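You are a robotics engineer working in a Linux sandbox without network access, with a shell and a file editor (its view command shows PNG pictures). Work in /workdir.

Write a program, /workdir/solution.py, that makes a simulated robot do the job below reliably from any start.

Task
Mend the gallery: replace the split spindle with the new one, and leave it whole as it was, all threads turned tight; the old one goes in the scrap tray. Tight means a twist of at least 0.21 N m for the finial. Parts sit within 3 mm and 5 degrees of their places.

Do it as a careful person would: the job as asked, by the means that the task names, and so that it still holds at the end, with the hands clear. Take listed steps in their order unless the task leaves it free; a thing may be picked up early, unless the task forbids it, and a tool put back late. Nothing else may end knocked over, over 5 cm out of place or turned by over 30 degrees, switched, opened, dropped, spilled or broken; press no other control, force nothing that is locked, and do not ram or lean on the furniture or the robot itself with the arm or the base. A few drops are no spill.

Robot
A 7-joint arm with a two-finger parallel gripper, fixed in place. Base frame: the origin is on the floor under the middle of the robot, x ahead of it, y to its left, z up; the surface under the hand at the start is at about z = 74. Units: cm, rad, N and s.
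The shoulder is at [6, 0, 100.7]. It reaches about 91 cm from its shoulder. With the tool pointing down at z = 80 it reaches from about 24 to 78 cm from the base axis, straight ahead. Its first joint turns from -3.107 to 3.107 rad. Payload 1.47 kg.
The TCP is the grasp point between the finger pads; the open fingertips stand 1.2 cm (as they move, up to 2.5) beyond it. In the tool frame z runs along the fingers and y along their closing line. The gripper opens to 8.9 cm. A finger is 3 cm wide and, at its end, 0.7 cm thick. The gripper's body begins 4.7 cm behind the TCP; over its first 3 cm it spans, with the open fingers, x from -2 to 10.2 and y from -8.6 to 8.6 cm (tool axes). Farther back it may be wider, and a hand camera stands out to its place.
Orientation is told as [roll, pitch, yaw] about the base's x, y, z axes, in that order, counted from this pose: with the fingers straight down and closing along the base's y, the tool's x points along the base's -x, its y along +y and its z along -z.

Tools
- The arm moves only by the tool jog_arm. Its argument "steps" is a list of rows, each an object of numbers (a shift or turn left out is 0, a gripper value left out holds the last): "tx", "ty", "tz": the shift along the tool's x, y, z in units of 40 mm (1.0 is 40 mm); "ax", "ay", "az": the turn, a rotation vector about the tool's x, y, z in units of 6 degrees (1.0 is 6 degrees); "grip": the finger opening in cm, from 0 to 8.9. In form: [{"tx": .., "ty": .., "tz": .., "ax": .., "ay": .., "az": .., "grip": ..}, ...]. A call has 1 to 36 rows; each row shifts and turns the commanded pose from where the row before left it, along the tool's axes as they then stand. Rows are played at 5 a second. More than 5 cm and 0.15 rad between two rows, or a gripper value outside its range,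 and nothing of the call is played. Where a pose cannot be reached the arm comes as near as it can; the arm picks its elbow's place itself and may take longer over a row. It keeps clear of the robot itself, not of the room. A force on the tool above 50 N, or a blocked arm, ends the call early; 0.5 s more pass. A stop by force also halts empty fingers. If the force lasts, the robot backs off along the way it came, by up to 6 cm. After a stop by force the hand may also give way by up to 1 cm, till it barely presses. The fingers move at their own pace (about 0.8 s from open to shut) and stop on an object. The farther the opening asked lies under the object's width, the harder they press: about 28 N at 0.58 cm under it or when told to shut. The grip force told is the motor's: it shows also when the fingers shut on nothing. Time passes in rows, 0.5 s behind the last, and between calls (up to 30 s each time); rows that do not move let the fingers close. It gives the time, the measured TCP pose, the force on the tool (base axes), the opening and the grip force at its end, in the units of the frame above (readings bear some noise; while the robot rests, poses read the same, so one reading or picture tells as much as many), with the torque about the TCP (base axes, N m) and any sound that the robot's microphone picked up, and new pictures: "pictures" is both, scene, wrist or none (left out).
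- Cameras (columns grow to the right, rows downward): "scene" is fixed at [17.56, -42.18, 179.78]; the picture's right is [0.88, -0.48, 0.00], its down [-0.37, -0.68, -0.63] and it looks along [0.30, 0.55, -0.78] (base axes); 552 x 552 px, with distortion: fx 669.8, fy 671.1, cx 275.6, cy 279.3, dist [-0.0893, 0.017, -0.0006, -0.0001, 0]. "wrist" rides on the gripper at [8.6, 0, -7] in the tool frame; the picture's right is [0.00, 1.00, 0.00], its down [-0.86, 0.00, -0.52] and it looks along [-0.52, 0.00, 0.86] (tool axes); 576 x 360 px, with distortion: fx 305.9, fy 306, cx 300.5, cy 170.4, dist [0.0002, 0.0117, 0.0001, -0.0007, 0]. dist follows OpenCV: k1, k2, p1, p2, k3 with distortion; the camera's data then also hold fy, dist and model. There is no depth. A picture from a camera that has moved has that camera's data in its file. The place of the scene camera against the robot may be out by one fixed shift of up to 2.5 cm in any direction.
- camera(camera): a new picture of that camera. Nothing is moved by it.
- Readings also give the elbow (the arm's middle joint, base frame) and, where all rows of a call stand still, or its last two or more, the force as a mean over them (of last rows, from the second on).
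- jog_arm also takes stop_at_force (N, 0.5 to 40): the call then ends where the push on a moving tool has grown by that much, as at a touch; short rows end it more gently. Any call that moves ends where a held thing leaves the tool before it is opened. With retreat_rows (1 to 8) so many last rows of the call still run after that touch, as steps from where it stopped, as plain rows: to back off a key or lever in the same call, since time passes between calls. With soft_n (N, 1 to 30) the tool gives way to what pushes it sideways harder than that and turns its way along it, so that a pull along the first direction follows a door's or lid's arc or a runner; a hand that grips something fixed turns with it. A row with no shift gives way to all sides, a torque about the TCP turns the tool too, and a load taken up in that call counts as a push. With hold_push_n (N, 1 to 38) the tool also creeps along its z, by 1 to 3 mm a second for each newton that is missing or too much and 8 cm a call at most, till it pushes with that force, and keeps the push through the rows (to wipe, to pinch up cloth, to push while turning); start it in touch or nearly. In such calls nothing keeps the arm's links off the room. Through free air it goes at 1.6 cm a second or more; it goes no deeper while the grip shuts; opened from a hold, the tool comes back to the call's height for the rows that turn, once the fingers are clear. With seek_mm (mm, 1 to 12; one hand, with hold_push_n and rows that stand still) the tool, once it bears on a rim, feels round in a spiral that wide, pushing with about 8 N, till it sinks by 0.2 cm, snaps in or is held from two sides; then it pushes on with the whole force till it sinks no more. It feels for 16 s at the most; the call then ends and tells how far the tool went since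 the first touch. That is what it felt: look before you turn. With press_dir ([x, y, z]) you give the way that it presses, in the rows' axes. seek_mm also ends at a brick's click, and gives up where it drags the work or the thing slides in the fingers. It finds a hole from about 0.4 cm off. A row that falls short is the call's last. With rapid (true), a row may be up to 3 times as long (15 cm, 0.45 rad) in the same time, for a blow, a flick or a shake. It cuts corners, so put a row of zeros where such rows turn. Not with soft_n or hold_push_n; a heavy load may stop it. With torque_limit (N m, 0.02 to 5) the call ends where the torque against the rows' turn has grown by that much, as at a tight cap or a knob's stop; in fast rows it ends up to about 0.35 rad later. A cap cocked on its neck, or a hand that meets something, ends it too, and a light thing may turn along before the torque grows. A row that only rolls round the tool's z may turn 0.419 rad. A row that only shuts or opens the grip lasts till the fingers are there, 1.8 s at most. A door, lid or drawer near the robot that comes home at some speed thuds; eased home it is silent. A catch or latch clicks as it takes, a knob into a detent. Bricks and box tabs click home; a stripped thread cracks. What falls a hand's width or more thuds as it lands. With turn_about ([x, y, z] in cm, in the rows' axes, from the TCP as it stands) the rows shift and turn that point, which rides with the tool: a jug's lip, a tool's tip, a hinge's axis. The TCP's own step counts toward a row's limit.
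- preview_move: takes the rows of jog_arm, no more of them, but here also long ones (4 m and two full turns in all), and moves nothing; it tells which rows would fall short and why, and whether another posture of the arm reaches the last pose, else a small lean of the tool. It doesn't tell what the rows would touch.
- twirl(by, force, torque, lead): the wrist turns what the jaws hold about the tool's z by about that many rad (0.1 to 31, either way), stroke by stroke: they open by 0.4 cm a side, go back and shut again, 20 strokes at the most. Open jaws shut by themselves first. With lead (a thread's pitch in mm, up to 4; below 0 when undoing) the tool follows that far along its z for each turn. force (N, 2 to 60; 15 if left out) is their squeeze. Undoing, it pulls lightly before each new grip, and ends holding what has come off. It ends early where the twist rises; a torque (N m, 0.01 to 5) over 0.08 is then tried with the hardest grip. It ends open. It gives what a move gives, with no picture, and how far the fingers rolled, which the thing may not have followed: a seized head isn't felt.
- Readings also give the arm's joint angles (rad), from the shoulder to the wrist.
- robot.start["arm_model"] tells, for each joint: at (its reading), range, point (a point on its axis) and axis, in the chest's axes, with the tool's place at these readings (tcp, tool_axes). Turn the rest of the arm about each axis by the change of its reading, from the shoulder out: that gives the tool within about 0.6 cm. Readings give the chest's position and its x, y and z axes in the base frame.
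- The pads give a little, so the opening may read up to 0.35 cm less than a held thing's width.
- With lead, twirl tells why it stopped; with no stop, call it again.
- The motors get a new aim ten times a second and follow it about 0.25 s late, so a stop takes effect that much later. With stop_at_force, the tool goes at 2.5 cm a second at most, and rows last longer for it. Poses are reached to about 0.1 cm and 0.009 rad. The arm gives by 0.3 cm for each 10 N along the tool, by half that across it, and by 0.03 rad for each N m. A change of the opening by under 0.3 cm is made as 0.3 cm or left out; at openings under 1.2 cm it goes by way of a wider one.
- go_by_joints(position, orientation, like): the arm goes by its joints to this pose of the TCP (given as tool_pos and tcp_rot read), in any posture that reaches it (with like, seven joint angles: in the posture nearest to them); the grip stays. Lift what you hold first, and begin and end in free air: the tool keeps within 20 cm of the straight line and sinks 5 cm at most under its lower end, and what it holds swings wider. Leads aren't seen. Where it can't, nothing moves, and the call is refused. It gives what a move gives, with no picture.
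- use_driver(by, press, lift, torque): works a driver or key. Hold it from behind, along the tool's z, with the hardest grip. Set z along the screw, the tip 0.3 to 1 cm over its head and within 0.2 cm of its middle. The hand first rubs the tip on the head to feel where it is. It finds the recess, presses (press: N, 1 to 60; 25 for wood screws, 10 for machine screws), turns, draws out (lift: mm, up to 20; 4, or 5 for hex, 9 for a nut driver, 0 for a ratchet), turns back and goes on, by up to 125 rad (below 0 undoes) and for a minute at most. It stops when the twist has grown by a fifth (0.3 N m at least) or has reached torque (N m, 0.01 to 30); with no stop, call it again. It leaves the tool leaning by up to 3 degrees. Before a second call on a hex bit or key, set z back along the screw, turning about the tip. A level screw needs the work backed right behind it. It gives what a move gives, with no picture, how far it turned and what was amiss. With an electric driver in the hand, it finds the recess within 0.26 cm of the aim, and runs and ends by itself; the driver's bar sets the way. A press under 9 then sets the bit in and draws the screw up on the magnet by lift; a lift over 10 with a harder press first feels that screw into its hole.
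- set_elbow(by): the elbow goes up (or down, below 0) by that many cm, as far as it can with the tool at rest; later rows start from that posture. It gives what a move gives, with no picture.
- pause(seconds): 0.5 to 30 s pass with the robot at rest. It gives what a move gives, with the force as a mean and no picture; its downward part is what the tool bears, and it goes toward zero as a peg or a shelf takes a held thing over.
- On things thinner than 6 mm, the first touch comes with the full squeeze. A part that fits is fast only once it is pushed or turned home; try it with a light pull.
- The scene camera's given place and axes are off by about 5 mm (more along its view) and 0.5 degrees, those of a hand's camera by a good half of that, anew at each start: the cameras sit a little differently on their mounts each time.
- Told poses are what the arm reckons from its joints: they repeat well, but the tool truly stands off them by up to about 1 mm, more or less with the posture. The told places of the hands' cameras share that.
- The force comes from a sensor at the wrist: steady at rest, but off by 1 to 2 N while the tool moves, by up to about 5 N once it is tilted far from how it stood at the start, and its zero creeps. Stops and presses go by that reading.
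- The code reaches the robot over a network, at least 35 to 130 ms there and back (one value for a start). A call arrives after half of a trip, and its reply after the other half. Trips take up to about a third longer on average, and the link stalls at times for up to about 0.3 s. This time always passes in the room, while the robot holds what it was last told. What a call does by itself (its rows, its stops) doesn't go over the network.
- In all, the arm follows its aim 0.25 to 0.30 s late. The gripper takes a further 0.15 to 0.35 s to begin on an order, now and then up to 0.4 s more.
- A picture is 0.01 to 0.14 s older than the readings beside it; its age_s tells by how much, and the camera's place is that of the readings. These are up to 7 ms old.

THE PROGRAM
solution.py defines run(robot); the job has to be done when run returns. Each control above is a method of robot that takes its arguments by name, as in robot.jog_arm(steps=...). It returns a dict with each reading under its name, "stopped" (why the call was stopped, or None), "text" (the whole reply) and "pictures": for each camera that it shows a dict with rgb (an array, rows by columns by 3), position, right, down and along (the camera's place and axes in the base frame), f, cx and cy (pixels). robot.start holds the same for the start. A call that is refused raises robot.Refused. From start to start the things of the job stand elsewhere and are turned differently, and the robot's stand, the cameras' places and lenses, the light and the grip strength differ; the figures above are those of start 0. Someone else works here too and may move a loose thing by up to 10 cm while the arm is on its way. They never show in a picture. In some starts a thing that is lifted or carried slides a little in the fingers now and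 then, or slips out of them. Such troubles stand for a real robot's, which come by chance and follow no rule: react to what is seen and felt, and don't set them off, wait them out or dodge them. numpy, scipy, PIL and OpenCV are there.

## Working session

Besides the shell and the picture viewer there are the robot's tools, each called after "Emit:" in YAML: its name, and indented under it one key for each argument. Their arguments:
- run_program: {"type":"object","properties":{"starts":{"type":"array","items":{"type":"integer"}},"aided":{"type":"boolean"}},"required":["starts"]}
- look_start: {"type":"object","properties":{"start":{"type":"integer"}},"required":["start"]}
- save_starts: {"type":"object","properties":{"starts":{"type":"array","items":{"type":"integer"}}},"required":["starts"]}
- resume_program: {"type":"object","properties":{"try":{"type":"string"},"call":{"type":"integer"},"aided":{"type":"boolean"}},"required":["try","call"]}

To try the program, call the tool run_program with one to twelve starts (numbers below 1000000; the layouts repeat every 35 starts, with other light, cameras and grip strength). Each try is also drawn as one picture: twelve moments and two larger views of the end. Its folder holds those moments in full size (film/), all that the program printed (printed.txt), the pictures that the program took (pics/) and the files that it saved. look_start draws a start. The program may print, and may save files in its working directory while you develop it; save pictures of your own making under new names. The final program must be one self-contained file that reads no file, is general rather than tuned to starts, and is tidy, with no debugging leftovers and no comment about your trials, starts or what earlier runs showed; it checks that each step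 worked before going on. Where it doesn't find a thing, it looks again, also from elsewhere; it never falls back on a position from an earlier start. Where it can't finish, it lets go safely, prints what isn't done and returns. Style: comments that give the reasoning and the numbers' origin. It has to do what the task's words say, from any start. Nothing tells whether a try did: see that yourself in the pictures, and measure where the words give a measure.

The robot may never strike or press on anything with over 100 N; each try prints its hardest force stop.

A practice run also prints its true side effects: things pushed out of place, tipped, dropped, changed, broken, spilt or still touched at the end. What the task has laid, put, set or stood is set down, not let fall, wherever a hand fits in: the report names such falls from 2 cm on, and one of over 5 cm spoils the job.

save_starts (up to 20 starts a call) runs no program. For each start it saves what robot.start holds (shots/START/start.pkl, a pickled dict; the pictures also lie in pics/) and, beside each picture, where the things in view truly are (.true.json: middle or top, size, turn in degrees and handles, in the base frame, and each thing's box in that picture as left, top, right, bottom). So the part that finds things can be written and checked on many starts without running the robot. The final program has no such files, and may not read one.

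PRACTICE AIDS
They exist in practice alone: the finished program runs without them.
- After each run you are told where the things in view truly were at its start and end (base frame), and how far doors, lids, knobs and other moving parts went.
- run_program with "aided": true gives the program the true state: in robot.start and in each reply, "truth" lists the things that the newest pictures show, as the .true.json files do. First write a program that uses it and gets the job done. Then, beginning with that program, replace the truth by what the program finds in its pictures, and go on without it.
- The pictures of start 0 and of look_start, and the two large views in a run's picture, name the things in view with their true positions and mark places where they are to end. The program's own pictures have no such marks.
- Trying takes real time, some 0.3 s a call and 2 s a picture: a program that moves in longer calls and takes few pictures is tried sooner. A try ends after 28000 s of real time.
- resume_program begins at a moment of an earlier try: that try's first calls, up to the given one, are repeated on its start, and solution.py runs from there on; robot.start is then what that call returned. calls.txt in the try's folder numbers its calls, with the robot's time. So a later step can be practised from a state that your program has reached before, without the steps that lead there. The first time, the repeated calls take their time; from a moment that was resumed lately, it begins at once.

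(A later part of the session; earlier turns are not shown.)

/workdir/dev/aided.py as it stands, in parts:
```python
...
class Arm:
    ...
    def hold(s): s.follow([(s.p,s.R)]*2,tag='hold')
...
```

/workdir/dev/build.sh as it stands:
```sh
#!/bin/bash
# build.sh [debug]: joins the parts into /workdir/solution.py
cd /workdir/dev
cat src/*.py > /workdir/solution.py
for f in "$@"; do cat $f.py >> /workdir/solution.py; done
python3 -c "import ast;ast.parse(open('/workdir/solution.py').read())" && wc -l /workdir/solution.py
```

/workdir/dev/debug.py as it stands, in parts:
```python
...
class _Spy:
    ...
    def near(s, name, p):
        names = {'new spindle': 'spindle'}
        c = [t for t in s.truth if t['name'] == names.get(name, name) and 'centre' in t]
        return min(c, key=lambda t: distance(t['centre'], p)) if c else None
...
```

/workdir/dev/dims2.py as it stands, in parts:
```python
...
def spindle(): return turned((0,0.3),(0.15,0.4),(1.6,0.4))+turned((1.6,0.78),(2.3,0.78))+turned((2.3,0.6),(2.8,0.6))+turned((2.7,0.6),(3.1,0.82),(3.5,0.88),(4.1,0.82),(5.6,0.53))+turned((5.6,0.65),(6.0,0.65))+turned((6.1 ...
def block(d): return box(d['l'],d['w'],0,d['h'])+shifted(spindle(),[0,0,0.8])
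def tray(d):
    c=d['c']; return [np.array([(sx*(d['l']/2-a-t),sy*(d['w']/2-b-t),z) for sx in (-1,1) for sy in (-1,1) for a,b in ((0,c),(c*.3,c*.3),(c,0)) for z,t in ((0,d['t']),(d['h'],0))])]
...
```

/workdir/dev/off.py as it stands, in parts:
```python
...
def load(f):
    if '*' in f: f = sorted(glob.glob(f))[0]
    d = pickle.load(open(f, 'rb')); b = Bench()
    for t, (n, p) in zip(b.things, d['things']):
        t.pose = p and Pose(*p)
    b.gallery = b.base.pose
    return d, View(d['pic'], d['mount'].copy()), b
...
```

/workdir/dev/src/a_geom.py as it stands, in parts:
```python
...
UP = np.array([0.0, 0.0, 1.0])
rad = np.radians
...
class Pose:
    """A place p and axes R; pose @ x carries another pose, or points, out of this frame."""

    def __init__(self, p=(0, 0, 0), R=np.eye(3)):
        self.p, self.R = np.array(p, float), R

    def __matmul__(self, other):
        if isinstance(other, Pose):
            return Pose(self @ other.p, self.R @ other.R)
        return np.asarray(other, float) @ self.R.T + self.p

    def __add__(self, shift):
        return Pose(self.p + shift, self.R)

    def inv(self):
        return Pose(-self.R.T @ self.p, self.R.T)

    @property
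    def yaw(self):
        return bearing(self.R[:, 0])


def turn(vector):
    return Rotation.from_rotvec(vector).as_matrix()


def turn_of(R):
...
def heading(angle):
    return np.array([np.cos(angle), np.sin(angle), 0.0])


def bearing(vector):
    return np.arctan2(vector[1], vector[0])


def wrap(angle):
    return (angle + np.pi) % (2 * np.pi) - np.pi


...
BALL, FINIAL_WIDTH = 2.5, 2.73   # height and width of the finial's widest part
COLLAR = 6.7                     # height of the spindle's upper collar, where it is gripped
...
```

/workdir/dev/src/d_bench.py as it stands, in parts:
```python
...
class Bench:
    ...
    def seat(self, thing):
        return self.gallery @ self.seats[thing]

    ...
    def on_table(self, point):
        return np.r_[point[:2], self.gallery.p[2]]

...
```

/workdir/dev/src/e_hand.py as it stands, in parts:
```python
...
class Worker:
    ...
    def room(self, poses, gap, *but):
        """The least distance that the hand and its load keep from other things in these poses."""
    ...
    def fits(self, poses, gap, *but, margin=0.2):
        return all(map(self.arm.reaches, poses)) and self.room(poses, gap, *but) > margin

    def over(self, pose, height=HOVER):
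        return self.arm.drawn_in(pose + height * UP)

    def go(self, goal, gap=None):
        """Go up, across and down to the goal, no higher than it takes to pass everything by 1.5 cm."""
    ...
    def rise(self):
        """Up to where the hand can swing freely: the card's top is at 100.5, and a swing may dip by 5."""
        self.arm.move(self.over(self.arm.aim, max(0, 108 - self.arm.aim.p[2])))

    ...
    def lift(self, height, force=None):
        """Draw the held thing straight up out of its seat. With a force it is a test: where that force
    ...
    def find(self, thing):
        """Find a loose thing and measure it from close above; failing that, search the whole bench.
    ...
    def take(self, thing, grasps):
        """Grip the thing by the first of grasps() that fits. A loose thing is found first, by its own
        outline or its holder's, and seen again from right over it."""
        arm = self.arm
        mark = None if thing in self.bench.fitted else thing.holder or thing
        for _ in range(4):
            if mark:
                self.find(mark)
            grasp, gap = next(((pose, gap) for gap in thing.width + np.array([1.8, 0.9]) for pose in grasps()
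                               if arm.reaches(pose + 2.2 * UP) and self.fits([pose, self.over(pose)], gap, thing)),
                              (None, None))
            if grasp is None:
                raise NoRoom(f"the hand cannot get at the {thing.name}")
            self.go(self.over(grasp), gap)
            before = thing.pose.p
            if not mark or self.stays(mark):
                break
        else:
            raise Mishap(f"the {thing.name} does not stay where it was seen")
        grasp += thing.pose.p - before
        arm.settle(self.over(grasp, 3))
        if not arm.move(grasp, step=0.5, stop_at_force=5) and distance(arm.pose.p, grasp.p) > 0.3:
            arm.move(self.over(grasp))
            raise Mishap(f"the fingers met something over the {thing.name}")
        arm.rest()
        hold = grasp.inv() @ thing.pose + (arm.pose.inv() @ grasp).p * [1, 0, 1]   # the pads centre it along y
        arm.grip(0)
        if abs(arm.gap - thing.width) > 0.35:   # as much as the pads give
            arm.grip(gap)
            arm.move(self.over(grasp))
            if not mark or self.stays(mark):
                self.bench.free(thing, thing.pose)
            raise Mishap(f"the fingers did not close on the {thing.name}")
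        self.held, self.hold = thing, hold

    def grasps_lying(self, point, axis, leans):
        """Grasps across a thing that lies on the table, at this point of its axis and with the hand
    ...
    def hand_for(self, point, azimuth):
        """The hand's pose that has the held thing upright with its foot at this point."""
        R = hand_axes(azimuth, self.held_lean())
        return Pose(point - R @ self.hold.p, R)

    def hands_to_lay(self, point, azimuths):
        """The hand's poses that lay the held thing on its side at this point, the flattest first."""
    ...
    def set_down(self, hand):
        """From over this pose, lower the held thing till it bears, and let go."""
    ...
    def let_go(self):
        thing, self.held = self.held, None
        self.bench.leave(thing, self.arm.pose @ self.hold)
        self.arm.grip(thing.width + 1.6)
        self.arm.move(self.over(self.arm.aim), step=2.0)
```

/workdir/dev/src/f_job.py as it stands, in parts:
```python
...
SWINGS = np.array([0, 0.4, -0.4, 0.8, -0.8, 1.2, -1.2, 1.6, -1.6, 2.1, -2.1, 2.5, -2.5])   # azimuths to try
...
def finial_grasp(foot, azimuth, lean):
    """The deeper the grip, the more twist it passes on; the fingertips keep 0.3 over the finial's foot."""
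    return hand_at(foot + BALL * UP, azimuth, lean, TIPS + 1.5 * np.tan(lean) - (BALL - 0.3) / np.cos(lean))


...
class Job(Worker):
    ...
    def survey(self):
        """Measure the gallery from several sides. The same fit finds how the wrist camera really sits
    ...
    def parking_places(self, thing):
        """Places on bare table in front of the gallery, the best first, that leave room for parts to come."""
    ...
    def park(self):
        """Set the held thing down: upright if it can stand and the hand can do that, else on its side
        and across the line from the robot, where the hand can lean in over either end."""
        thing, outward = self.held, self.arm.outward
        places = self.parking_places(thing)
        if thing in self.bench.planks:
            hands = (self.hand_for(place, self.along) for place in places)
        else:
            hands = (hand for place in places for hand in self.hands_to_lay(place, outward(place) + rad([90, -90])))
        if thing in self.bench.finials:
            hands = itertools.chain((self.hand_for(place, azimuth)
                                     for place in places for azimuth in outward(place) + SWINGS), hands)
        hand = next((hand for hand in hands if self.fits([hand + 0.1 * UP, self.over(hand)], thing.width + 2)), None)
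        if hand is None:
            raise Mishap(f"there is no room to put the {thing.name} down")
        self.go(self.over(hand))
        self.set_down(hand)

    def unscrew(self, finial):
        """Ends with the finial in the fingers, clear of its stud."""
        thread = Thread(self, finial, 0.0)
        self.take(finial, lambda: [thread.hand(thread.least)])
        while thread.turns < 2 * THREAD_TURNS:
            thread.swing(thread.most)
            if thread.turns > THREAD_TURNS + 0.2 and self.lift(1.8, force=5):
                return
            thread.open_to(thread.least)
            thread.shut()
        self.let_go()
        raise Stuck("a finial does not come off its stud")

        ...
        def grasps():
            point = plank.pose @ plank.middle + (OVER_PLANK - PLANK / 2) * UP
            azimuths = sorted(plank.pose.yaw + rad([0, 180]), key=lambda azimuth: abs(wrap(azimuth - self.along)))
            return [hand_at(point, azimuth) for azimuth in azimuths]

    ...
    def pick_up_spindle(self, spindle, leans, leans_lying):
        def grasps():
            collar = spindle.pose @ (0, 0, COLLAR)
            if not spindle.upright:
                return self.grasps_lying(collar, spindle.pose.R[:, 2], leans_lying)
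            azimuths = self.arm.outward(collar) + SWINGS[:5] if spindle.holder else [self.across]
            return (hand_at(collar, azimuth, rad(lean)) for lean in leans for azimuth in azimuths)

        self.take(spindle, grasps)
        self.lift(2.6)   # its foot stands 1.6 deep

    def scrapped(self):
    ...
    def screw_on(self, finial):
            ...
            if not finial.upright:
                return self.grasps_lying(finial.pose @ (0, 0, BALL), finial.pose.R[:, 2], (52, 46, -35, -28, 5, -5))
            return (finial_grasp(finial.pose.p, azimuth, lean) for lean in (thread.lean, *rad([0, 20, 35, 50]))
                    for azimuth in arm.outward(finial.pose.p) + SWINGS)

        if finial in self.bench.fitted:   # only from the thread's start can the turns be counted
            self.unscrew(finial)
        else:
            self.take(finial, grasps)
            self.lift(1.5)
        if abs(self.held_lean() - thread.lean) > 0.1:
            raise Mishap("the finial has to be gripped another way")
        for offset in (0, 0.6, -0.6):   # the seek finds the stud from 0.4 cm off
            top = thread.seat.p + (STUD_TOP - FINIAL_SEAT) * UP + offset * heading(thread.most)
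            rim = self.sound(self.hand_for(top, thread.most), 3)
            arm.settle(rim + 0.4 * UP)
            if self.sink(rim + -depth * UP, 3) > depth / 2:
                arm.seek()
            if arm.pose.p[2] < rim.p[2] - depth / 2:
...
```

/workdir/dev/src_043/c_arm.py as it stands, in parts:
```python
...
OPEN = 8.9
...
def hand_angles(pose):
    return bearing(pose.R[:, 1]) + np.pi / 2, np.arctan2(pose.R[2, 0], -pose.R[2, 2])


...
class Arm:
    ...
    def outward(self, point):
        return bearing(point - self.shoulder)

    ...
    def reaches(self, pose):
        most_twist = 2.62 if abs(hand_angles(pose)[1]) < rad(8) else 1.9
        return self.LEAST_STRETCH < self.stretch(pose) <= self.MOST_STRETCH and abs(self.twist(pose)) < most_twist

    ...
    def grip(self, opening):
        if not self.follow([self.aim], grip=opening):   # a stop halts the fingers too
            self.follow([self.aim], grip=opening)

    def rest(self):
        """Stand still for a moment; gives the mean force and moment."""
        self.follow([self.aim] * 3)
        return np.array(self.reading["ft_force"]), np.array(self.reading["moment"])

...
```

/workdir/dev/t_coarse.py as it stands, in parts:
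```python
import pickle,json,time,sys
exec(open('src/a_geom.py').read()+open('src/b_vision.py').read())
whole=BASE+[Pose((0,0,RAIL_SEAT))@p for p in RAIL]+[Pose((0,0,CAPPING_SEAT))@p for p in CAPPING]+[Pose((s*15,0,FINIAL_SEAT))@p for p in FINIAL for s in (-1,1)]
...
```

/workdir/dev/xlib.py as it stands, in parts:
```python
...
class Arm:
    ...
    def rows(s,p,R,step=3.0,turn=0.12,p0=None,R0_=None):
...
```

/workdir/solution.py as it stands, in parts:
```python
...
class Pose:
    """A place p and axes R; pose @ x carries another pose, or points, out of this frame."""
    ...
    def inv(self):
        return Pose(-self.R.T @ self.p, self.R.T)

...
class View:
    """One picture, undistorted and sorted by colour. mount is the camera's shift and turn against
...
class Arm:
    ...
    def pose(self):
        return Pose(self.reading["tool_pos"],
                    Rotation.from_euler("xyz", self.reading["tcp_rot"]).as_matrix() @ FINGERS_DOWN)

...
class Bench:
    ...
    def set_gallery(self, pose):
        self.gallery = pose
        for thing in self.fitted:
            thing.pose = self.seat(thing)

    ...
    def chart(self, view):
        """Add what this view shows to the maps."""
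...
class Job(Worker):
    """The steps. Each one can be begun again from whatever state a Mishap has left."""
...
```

View /workdir/dev/m97.png

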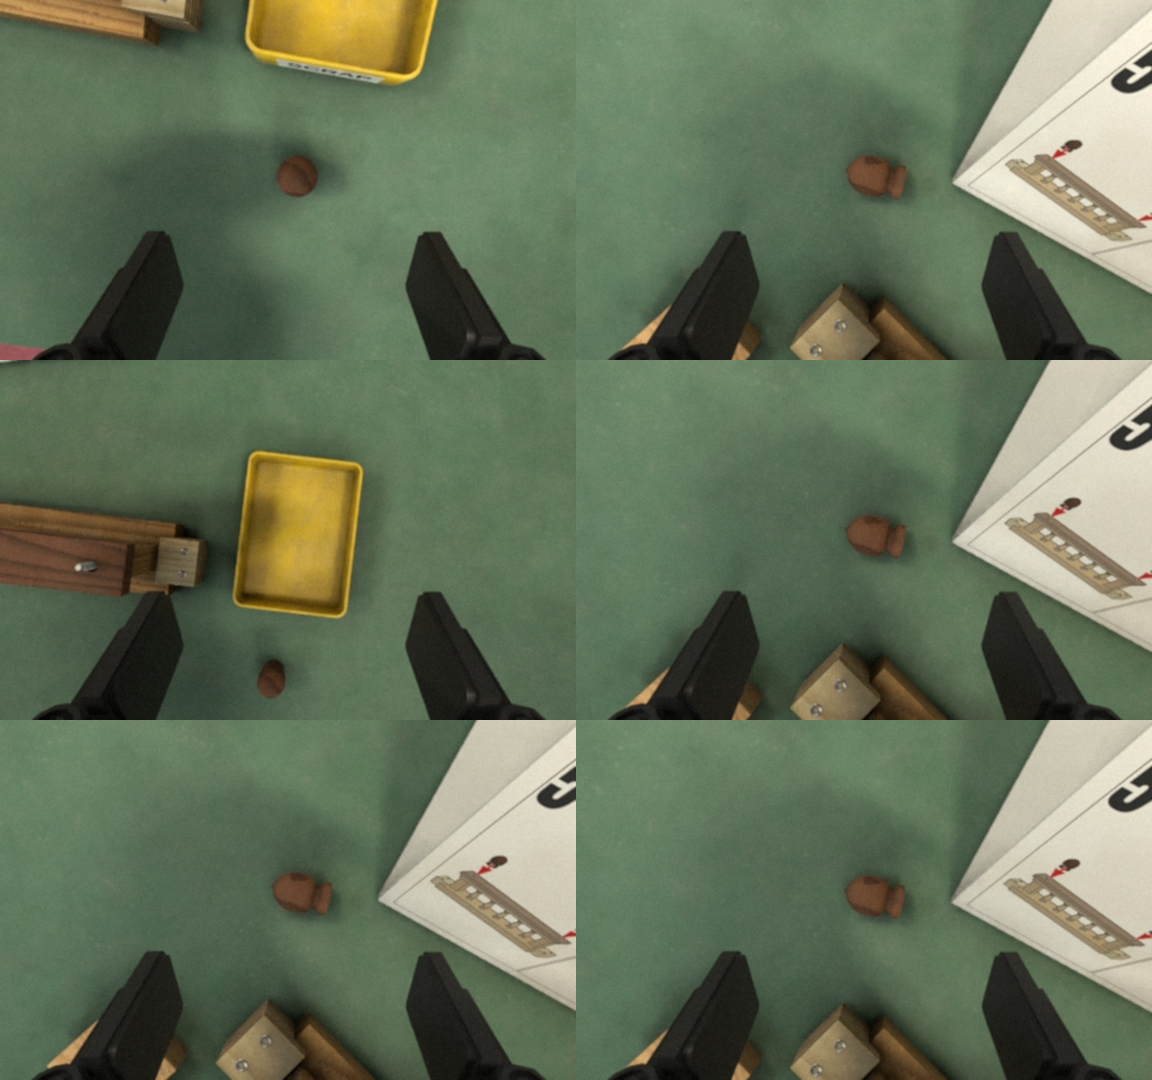

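```bash
cd /workdir; cp -r dev/src dev/src_047; cp solution.py dev/solution_047.py; grep -n camera runs/047_start97/calls.txt | awk '{print $1"@"$2}' | tr '\n' ' '; echo; ls shots/27 shots/27/pics; python3 -c "
import json
for t in json.load(open('shots/27/pics/000_scene.true.json')): print(t)
" | cut -c1-330
```

```text
5:5@9.2 8:8@13.4 11:11@18.2 14:14@22.1 17:17@27.1 20:20@34.2 170:170@385.2 173:173@390.2 176:176@394.0 179:179@397.5 182:182@402.9 185:185@408.6 228:228@483.2 231:231@487.4 244:244@508.0 253:253@523.5 256:256@529.0 259:259@532.2 283:283@572.5 286:286@578.0 310:310@620.1 313:313@625.5 337:337@667.1 340:340@670.4 343:343@674.1 346:346@677.6 434:434@817.6 437:437@820.4 440:440@822.7 443:443@826.2 446:446@831.6 449:449@837.2 452:452@839.5 455:455@843.1 458:458@848.6 461:461@854.7 464:464@856.9 467:467@860.4 470:470@865.9 473:473@871.3 476:476@873.6 479:479@877.0 482:482@882.6 485:485@888.2 488:488@890.4 491:491@894.0 494:494@899.5 497:497@905.1 
shots/27:
pics
start.pkl

shots/27/pics:
000_scene.json
000_scene.png
000_scene.true.json
000_wrist.json
000_wrist.png
000_wrist.true.json
time_s
things
```

```bash
cd /workdir; python3 -c "
import json,glob
d=json.load(open('shots/27/pics/000_scene.true.json'))
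for t in d['things']: print(t)
n=0
for s in range(35):
    names=set()
    for f in glob.glob(f'shots/{s}/pics/*.true.json'):
        names|={t['name'] for t in json.load(open(f))['things']}
    print(s,[x for x in ('leaflet','spindle block','scrap tray','capping') if x not in names],end='; ')
" | cut -c1-1500; ls runs/04[0-4]*/v000* | head -40
```

```text
{'name': 'spindle', 'centre': [58.0, 46.0, 78.5], 'size': [1.8, 1.8, 7.8], 'yaw': -90.0, 'tilt': 0, 'foot_top_z': [74.6, 82.4], 'box': [171, 358, 185, 377]}
{'name': 'spindle', 'centre': [58.0, 41.0, 78.5], 'size': [1.8, 1.8, 7.8], 'yaw': -90.0, 'tilt': 0, 'foot_top_z': [74.6, 82.4], 'box': [195, 338, 207, 356]}
{'name': 'spindle', 'centre': [58.0, 36.0, 78.5], 'size': [1.8, 1.8, 7.8], 'yaw': -90.0, 'tilt': 0, 'foot_top_z': [74.6, 82.4], 'box': [217, 319, 228, 336]}
{'name': 'spindle', 'centre': [50.4, 61.1, 78.7], 'size': [1.8, 1.8, 7.8], 'yaw': -98.0, 'tilt': 0, 'foot_top_z': [74.8, 82.6], 'box': [125, 450, 146, 479]}
{'name': 'spindle', 'centre': [58.0, 26.0, 78.5], 'size': [1.8, 1.8, 7.8], 'yaw': -90.0, 'tilt': 0, 'foot_top_z': [74.6, 82.4], 'box': [257, 284, 267, 301]}
{'name': 'top rail', 'centre': [58.0, 36.0, 82.0], 'size': [33.6, 3.0, 1.2], 'yaw': -90.0, 'tilt': 0, 'foot_top_z': [81.4, 82.6], 'box': [146, 256, 294, 388]}
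{'name': 'capping', 'centre': [58.0, 36.0, 83.2], 'size': [34.8, 4.0, 1.2], 'yaw': -90.0, 'tilt': 0, 'foot_top_z': [82.6, 83.8], 'box': [124, 242, 298, 388]}
{'name': 'finial', 'centre': [58.0, 51.0, 85.7], 'size': [2.8, 2.7, 3.9], 'yaw': -90.0, 'tilt': 0, 'foot_top_z': [83.8, 87.7], 'box': [133, 343, 155, 372]}
{'name': 'finial', 'centre': [58.0, 21.0, 85.7], 'size': [2.8, 2.7, 3.9], 'yaw': -90.0, 'tilt': 0, 'foot_top_z': [83.8, 87.7], 'box': [272, 230, 289, 255]}
{'name': 'split spindle', 'centre': [58.0, 31.0, 78.5], 'size': [1.8, 1.8, 7.8], 'yaw': -90.0, 'tilt': 0, 'foot_top_z': [74.6, 82.4], 'box': [236, 301, 247, 319]}
{'name': 'scrap tray', 'top': [62.0, 6.0, 74.4], 'size': [10.4, 14.4], 'yaw': -90.0}
0 ['leaflet', 'spindle block']; 1 ['leaflet', 'spindle block']; 2 ['leaflet', 'spindle block']; 3 ['leaflet', 'spindle block']; 4 ['leaflet', 'spindle block']; 5 ['leaflet', 'spindle block']; 6 ['leaflet', 'spindle block']; 7 ['leaflet', 'spindle block']; 8 ['leaflet', 'spindle block']; 9 ['leaflet', 'spindle block']; 10 ['spindle block']; 11 ['leaflet', 'spindle block']; 12 ['leaflet', 'spindle block']; 13 ['leaflet', 'spindle block']; 14 ['leaflet', 'spindle block']; 15 ['leaflet', 'spindle block']; 16 ['leaflet', 'spindle block']; 17 ['leaflet', 'spindle block']; 18 ['leaflet', 'spindle block']; 19 ['leaflet', 'spindle block']; 20 ['leaflet', 'spindle block']; 21 ['leaflet', 'spindle block']; 22 ['leaflet', 'spindle block']; 23 ['leaflet', 'spindle block']; 24 ['leaflet', 'spindle block']; 25 ['leaflet', 'spindle block']; 26 ['leaflet', 'spindle block']; 27 ['leaflet', 'spindle block']; 28 ['leaflet', 'spindle block']; 29 ['leaflet', 'spindle block']; 30 ['leaflet', 'spindle block']; 31 ['leaflet', 'spindle block']; 32 ['leaflet']; 33 ['leaflet', 'spindle block'];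 34 ['leaflet', 'spindle block']; 
runs/043_start1005/v000_survey_find_gallery.pkl
runs/043_start104024/v000_survey_find_gallery.pkl
runs/043_start105001/v000_survey_find_gallery.pkl
runs/043_start108014/v000_survey_find_gallery.pkl
runs/043_start110009/v000_survey_find_gallery.pkl
runs/043_start32/v000_survey_find_gallery.pkl
runs/043_start49/v000_survey_find_gallery.pkl
runs/043_start53/v000_survey_find_gallery.pkl
runs/043_start61/v000_survey_find_gallery.pkl
runs/043_start62/v000_survey_find_gallery.pkl
runs/044_start104024/v000_ick_up_plank_take_take_find_look_down_on.pkl
```

```bash
cd /workdir; cat > dev/cover.py <<'EOF'
import sys, glob, pickle, importlib.util, collections, types
import numpy as np
spec = importlib.util.spec_from_file_location('sol', sys.argv[1] if len(sys.argv) > 1 else '/workdir/solution.py'); S = importlib.util.module_from_spec(spec); spec.loader.exec_module(S)
globals().update({k: v for k, v in vars(S).items() if not k.startswith('__')})
def layouts():
    out = {}
    for d in sorted(glob.glob('/workdir/runs/0[2-4]*_start*')):
        s = int(d.split('start')[-1])
        fs = sorted(glob.glob(d + '/v*.pkl'))
        if fs and 'survey' in fs[0] and len(fs) > 12: out[s % 35] = fs
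    return out
def job_for(k, fs):
    start = pickle.load(open(f'/workdir/shots/{k}/start.pkl', 'rb'))
    j = Job(types.SimpleNamespace(start=start)); b = j.bench
    ds = [pickle.load(open(f, 'rb')) for f in fs]
    sv = [d for d in ds if 'survey' in d['tag']]; d = ds[len(sv)]
    P = dict((n, p) for n, p in d['things'] if p)
    b.set_gallery(Pose(*P['base'])); b.tray.pose = Pose(*P['scrap tray']); b.block.pose = Pose(*P['spindle block'])
    for v in sv: b.chart(View(v['pic'], d['mount'].copy()))
    return j
if __name__ == '__main__':
    L = layouts(); print(sorted(L))
    for k in sorted(L):
        j = job_for(k, L[k]); b = j.bench
        r = lambda p: round(float(np.hypot(*p[:2])))
        print(k, 'finials', [r(f.pose.p) for f in b.finials], 'block', r(b.block.pose.p), np.round(b.gallery.inv() @ b.block.pose.p)[:2], 'card cells', int((b.to_card < 0).sum()), end=' | ')
EOF
python3 dev/cover.py
```

```text
[0, 1, 2, 4, 5, 6, 7, 8, 9, 10, 11, 12, 13, 14, 15, 16, 18, 19, 20, 21, 22, 24, 25, 26, 27, 28, 29, 30, 31, 32, 33, 34]
0 finials [55, 70] block 80 [-21.   8.] card cells 360 | 1 finials [57, 74] block 81 [-18.   8.] card cells 641 | 2 finials [59, 77] block 87 [-23.   6.] card cells 363 | 4 finials [54, 67] block 72 [-28.  -6.] card cells 603 | 5 finials [62, 77] block 87 [-26.   3.] card cells 512 | 6 finials [57, 74] block 84 [-20.  10.] card cells 549 | 7 finials [59, 77] block 87 [-30.  -3.] card cells 687 | 8 finials [60, 74] block 79 [-27.  -4.] card cells 321 | 9 finials [60, 74] block 86 [-21.  11.] card cells 1049 | 10 finials [53, 64] block 64 [-27. -11.] card cells 789 | 11 finials [52, 70] block 86 [-28.  10.] card cells 308 | 12 finials [63, 72] block 81 [-31.  -1.] card cells 345 | 13 finials [62, 77] block 69 [-15. -11.] card cells 491 | 14 finials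 [62, 77] block 75 [-20.  -8.] card cells 410 | 15 finials [51, 67] block 76 [-29.  -1.] card cells 569 | 16 finials [50, 66] block 77 [-26.   5.] card cells 716 | 18 finials [60, 74] block 85 [-22.   9.] card cells 346 | 19 finials [58, 68] block 80 [-28.   5.] card cells 706 | 20 finials [64, 75] block 88 [-27.   7.] card cells 785 | 21 finials [55, 70] block 81 [-25.   5.] card cells 619 | 22 finials [59, 77] block 72 [-17. -11.] card cells 694 | 24 finials [65, 78] block 87 [-19.   8.] card cells 464 | 25 finials [62, 77] block 68 [-16. -14.] card cells 313 | 26 finials [53, 70] block 63 [-16. -12.] card cells 464 | 27 finials [62, 77] block 79 [-25.  -8.] card cells 830 | 28 finials [68, 77] block 80 [-27.  -4.] card cells 833 | 29 finials [60, 74] block 68 [-20. -12.] card cells 730 | 30 finials [59, 71] block 82 [-25.   6.] card cells 769 | 31 finials [54, 67] block 70 [-27.  -7.] card cells 824 | 32 finials [48, 60] block 62 [-25.  -7.] card cells 866 | 33 finials [59, 71] block 67 [-18.  -8.] card cells 992 | 34 finials [58, 68] block 63 [-16.  -8.] card cells 921 | 
```

```bash
cd /workdir/dev; python3 - <<'EOF'
import re
def sub(f, a, b):
    s = open(f).read(); assert s.count(a) == 1, (f, a, s.count(a)); open(f, 'w').write(s.replace(a, b))
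sub('src/a_geom.py', '''    @property
    def upright(self):
        return self.pose.R[2, 2] > np.cos(rad(20))
''', '''    @property
    def upright(self):
        return self.pose.R[2, 2] > np.cos(rad(20))

    def width_for(self, hand):
        """Its width between the fingers of this hand, which is greater where they take it aslant."""
        points = np.vstack(self.pieces)
        return self.width + round(np.ptp(points @ self.pose.R.T @ hand.R[:, 1]) - np.ptp(points[:, 1]), 1)
''')
sub('src/e_hand.py', '''            grasp, gap = next(((pose, gap) for gap in thing.width + np.array([1.8, 0.9]) for pose in grasps()
                               if arm.reaches(pose + 2.2 * UP) and self.fits([pose, self.over(pose)], gap, thing)),
                              (None, None))
''', '''            options = ((pose, min(thing.width_for(pose) + play, OPEN)) for play in (1.8, 0.9) for pose in grasps())
            grasp, gap = next(((pose, gap) for pose, gap in options
                               if arm.reaches(pose + 2.2 * UP) and self.fits([pose, self.over(pose)], gap, thing)),
                              (None, None))
''')
sub('src/e_hand.py', '''        if abs(arm.gap - thing.width) > 0.35:   # as much as the pads give
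''', '''        if not thing.width - 0.35 <= arm.gap <= thing.width_for(grasp) + 0.35:   # as much as the pads give
''')
sub('src/e_hand.py', '''        self.arm.grip(thing.width + 1.6)
''', '''        self.arm.grip(min(max(self.arm.gap, thing.width) + 1.6, OPEN))
''')
sub('src/f_job.py', '''        if thing in self.bench.finials:
            hands = itertools.chain((self.hand_for(place, azimuth)
                                     for place in places for azimuth in outward(place) + SWINGS), hands)
        hand = next((hand for hand in hands if self.fits([hand + 0.1 * UP, self.over(hand)], thing.width + 2)), None)
''', '''        if thing in self.bench.finials and abs(self.hold.R[1, 2]) < 0.1:   # not if it is held aslant
            hands = itertools.chain((self.hand_for(place, azimuth)
                                     for place in places for azimuth in outward(place) + SWINGS), hands)
        gap = max(self.arm.gap, thing.width) + 2
        hand = next((hand for hand in hands if self.fits([hand + 0.1 * UP, self.over(hand)], gap)), None)
''')
sub('src/f_job.py', '''    def unscrew(self, finial):
''', '''    def grasps_aslant(self, thing):
        """Grasps of a lying part by its middle, from any side and whichever way its axis points. A steep
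        lean reaches farthest; beyond 58 degrees the box at the hand's back comes close to the table."""
        middle = thing.pose @ thing.middle
        for short, lean, swing in itertools.product((0, 0.6), (46, 30, 5, 52, 58), SWINGS / 2):
            way = heading(self.arm.outward(middle) + swing)
            yield from self.grasps_lying(middle - short * way, -way, [lean])

    def pick_up(self, thing, grasps, height):
        """Take a finial or a spindle. Where it has rolled too far off or against something for these
        grasps, it is first taken any way round and laid down in front of the gallery."""
        try:
            self.take(thing, grasps)
        except NoRoom:
            if thing.upright:
                raise
            self.take(thing, lambda: self.grasps_aslant(thing))
            self.lift(1.5)
            self.park()
            self.take(thing, grasps)
        self.lift(height)

    def unscrew(self, finial):
''')
sub('src/f_job.py', '''        self.take(spindle, grasps)
        self.lift(2.6)   # its foot stands 1.6 deep
''', '''        self.pick_up(spindle, grasps, 2.6)   # its foot stands 1.6 deep
''')
sub('src/f_job.py', '''            self.take(finial, grasps)
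            self.lift(1.5)
''', '''            self.pick_up(finial, grasps, 1.5)
''')
EOF
cat src/*.py > cand.py
cat > cover2.py <<'EOF'
from cover import *
from multiprocessing import Pool
def first(j, thing, grasps):
    for play in (1.8, 0.9):
        for pose in grasps():
            gap = min(thing.width_for(pose) + play, OPEN)
            if j.arm.reaches(pose + 2.2 * UP) and j.fits([pose, j.over(pose)], gap, thing): return pose
def one(k):
    j = job_for(k, L[k]); b = j.bench; rng = np.random.default_rng(k); rows = []
    for kind in ('finial', 'spare'):
        if kind == 'spare':
            for t in (b.rail, b.capping, *b.finials): b.fitted.discard(t); t.pose = None
            b.spare.holder = None
        for n in range(40):
            if kind == 'finial':
                t = b.finials[n % 2]; c = b.seat(t).p + rng.normal(0, 8, 3); rest = t.rests[1]
            else:
                t = b.spare; s = rng.uniform() ** 2; c = b.block.pose.p * (1 - s) + s * (b.gallery @ (5, 0, 0)) + rng.normal(0, 4.5, 3); rest = t.rests[0]
            old = t.pose; b.fitted.discard(t)
            t.pose = Pose(b.on_table(c), turn(UP * rng.uniform(-np.pi, np.pi))) @ rest.pose
            pts = t.pose @ np.vstack(t.pieces)
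            if b.room(pts, t) > 0.0:
                if kind == 'finial': std = lambda: j.grasps_lying(t.pose @ (0, 0, BALL), t.pose.R[:, 2], (52, 46, -35, -28, 5, -5))
                else: std = lambda: j.grasps_lying(t.pose @ (0, 0, COLLAR), t.pose.R[:, 2], (-38, -32, 5, -5))
                a = first(j, t, std) is not None
                g = None if a else first(j, t, lambda: j.grasps_aslant(t))
                rows.append((kind, k, a, g is not None, float(np.hypot(*c[:2])), b.room(pts, t), b.gallery.inv() @ b.on_table(c), np.degrees(wrap(bearing(t.pose.R[:, 2]) - b.gallery.yaw)),
                             g and np.degrees(np.arcsin(abs(g.R[:, 1] @ t.pose.R[:, 2]))), g and np.degrees(hand_angles(g)[1])))
            t.pose = old
            if kind == 'finial': b.fitted.add(t)
    return rows
L = layouts()
with Pool(8) as p: rows = sum(p.map(one, sorted(L)), [])
pickle.dump(rows, open('cover.pkl', 'wb'))
for kind in ('finial', 'spare'):
    R = [r for r in rows if r[0] == kind]; bad = [r for r in R if not r[2] and not r[3]]
    print(kind, len(R), 'square', np.mean([r[2] for r in R]).round(3), 'with aslant', np.mean([r[2] or r[3] for r in R]).round(3), 'rest: far', sum(r[4] > 90 for r in bad), 'near', sum(r[4] <= 90 for r in bad))
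    for r in [r for r in bad if r[4] <= 90][:22]: print('   ', r[1], 'r', round(r[4]), 'room', round(r[5], 1), np.round(r[6][:2], 1), 'yaw', round(r[7]))
EOF
nproc; time OMP_NUM_THREADS=1 python3 cover2.py cand.py
```

```text
2
finial 631 square 0.501 with aslant 0.908 rest: far 8 near 50
    1 r 75 room 0.6 [-11.    5.9] yaw -142
    1 r 63 room 0.9 [13.4  6.2] yaw -151
    1 r 52 room 0.1 [22.6 -2.5] yaw -62
    2 r 83 room 0.8 [-23.6  -0.4] yaw -120
    5 r 85 room 3.5 [-15.9   9.1] yaw -74
    5 r 87 room 0.4 [-21.7   6.7] yaw 141
    5 r 85 room 1.9 [-18.7   6.9] yaw -12
    6 r 86 room 1.0 [-25.4   6.9] yaw 72
    7 r 83 room 0.8 [-17.    5.8] yaw 7
    7 r 82 room 0.3 [-16.9   5.7] yaw -135
    8 r 81 room 1.1 [-23.1   1.8] yaw -83
    10 r 62 room 0.2 [22.7  9. ] yaw -104
    11 r 79 room 0.6 [-23.3   4.4] yaw -12
    11 r 54 room 0.7 [20.9  4.2] yaw 159
    11 r 55 room 0.6 [21.6  4.8] yaw 27
    11 r 77 room 1.3 [-23.8   1.5] yaw 24
    12 r 79 room 0.3 [-19.9   4.8] yaw 166
    13 r 81 room 2.1 [-12.9   7.1] yaw 174
    13 r 82 room 0.8 [-23.2  -1. ] yaw -116
    13 r 80 room 1.7 [-11.    6.7] yaw -175
    13 r 84 room 2.8 [-15.5   8.5] yaw 100
    14 r 85 room 1.0 [-23.7   2.9] yaw -168
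spare 382 square 0.432 with aslant 0.885 rest: far 15 near 29
    1 r 79 room 0.0 [-13.6   8.6] yaw 90
    2 r 89 room 0.8 [-20.7  11.6] yaw -40
    2 r 87 room 0.2 [-19.7   9.6] yaw -49
    2 r 84 room 1.1 [-16.6   8.6] yaw 82
    5 r 84 room 0.7 [-18.3   6.4] yaw -118
    5 r 81 room 0.3 [-11.4   7.4] yaw 61
    5 r 80 room 0.1 [-22.6  -3.3] yaw 4
    6 r 81 room 0.1 [-20.8   4.3] yaw 1
    7 r 88 room 0.3 [-34.3  -6.5] yaw 159
    7 r 87 room 1.2 [-26.6   1.3] yaw 112
    7 r 86 room 0.7 [-25.1   2.7] yaw -148
    8 r 82 room 0.4 [-22.1   4.2] yaw 179
    9 r 79 room 0.0 [-12.7   7.4] yaw -70
    9 r 86 room 1.0 [-12.1  16.9] yaw 10
    9 r 81 room 0.5 [-15.1   8. ] yaw 93
    11 r 89 room 0.4 [-33.9   6.7] yaw 159
    11 r 88 room 0.0 [-27.2  13.5] yaw -1
    13 r 79 room 0.8 [-21.3  -4.3] yaw -14
    13 r 70 room 1.0 [-10.8  -5.5] yaw 0
    14 r 71 room 0.8 [-11.1  -5.2] yaw 2
    19 r 71 room 0.0 [-12.4   4.5] yaw -2
    20 r 86 room 0.1 [-21.2   8.5] yaw 48
real	0m52.338s
user	1m39.653s
sys	0m1.005s
```

```bash
cd /workdir/dev; python3 - <<'EOF'
s = open('cand.py').read()
s = s.replace("itertools.product((0, 0.6), (46, 30, 5, 52, 58), SWINGS / 2)", "itertools.product((0, 0.6, -0.6), (46, 38, 30, 22, 14, 5, 52, 58), np.array(sorted(np.arange(-8, 9) * 0.2, key=abs)))")
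open('cand2.py', 'w').write(s)
s = open('cand.py').read()
s = s.replace("itertools.product((0, 0.6), (46, 30, 5, 52, 58), SWINGS / 2)", "itertools.product((0, 0.6, -0.6), (46, 38, 30, 22, 14, 5, 52, 58), SWINGS * 0.6)")
open('cand3.py', 'w').write(s)
EOF
sed -i 's/Pool(8)/Pool(2)/' cover2.py
time OMP_NUM_THREADS=1 python3 cover2.py cand2.py | grep -v "^   "; time OMP_NUM_THREADS=1 python3 cover2.py cand3.py | grep -v "^   "; python3 -c "
import pickle,numpy as np,collections
R=pickle.load(open('cover.pkl','rb'))
for k in ('finial','spare'):
    print(k,'theta',sorted(collections.Counter(int(r[8]//15*15) for r in R if r[0]==k and r[3]).items()),'lean',sorted(collections.Counter(round(r[9]) for r in R if r[0]==k and r[3]).items()))
"
```

```text
finial 631 square 0.501 with aslant 0.93 rest: far 7 near 37
spare 382 square 0.432 with aslant 0.924 rest: far 15 near 14
finial 631 square 0.501 with aslant 0.927 rest: far 8 near 38
spare 382 square 0.432 with aslant 0.914 rest: far 16 near 17
finial theta [(0, 31), (15, 49), (30, 33), (45, 54), (60, 47), (75, 55)] lean [(5, 69), (14, 2), (22, 4), (30, 8), (38, 6), (46, 169), (52, 6), (58, 5)]
spare theta [(0, 37), (15, 34), (30, 15), (45, 37), (60, 21), (75, 40)] lean [(5, 8), (14, 9), (22, 15), (30, 11), (38, 12), (46, 120), (52, 7), (58, 2)]
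real	1m41.495s
user	2m45.752s
sys	0m1.112s

real	1m25.915s
user	2m25.700s
sys	0m1.007s
```

```bash
cd /workdir/dev; python3 - <<'EOF'
def sub(f, a, b):
    s = open(f).read(); assert s.count(a) == 1, (f, a, s.count(a)); open(f, 'w').write(s.replace(a, b))
sub('src/f_job.py', "itertools.product((0, 0.6), (46, 30, 5, 52, 58), SWINGS / 2)", "itertools.product((0, 0.6, -0.6), (46, 38, 30, 22, 14, 5, 52, 58), 0.6 * SWINGS)")
EOF
cat > t_aslant.py <<'EOF'

_START = int(_os.getcwd().split('start')[-1])
def _bench_test(self):
    b, arm = self.bench, self.arm
    self.survey()
    kind = _START // 1000 - 200
    rng = np.random.default_rng(_START)
    if kind % 2 == 0:
        t = b.finials[0]; self.unscrew(t); self.park()
        self.take(t, lambda: (finial_grasp(t.pose.p, a, rad(50)) for a in arm.outward(t.pose.p) + SWINGS)); self.lift(1.5)
        hand = next(h for p in self.parking_places(t) for h in self.hands_to_lay(p, arm.outward(p) + rad([90, -90])) if self.fits([h + 0.1 * UP, self.over(h)], 4.7))
        self.go(self.over(hand)); self.set_down(hand)
    else:
        t = b.spare; self.pick_up_spindle(t, range(20, 60, 3), ()); self.park()
    for theta in rng.permutation([12, 25, 35, 45, 55, 65, 75, 83, 90, 30, 60, 78]):
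        lean = int(rng.choice([46, 46, 46, 5, 30, 58, 14])); short = float(rng.choice([0, 0, 0, 0.6, -0.6]))
        def grasps():
            m = t.pose @ t.middle
            for a in rng.permutation(bearing(t.pose.R[:, 2]) + rad([theta, -theta, 180 + theta, 180 - theta])) if not hasattr(grasps, 'a') else grasps.a:
                way = heading(a); yield from self.grasps_lying(m - short * way, -way, [lean])
        try:
            self.take(t, grasps); g = arm.gap; w = t.width_for(arm.aim); n = self.robot.n
            self.lift(1.5); self.park(); self.find(t)
            tr = self.robot.near(t.name, t.pose.p)
            print('T', t.name, theta, lean, short, 'gap', g, 'of', round(w, 1), 'ok', tr and (tr['centre'], tr['tilt']), n)
        except Mishap as e:
            print('T', t.name, theta, lean, short, 'gap', arm.gap, 'MISHAP', e, self.robot.n)
            if self.held:
                with contextlib.suppress(Mishap): self.park()
    self.rise()
if _START // 1000 in (200, 201, 202, 203): Job.do = _bench_test
EOF
./build.sh debug t_aslant; python3 -c "
for b in (200000,201000,202000,203000): print([s for s in range(b,b+35) if s%35 in (32,10,26)], [s%35 for s in range(b,b+35) if s%35 in (32,10,26)])"
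```

```text
1609 /workdir/solution.py
[200000, 200016, 200022] [10, 26, 32]
[201002, 201015, 201031] [32, 10, 26]
[202011, 202017, 202030] [26, 32, 10]
[203010, 203026, 203032] [10, 26, 32]
```

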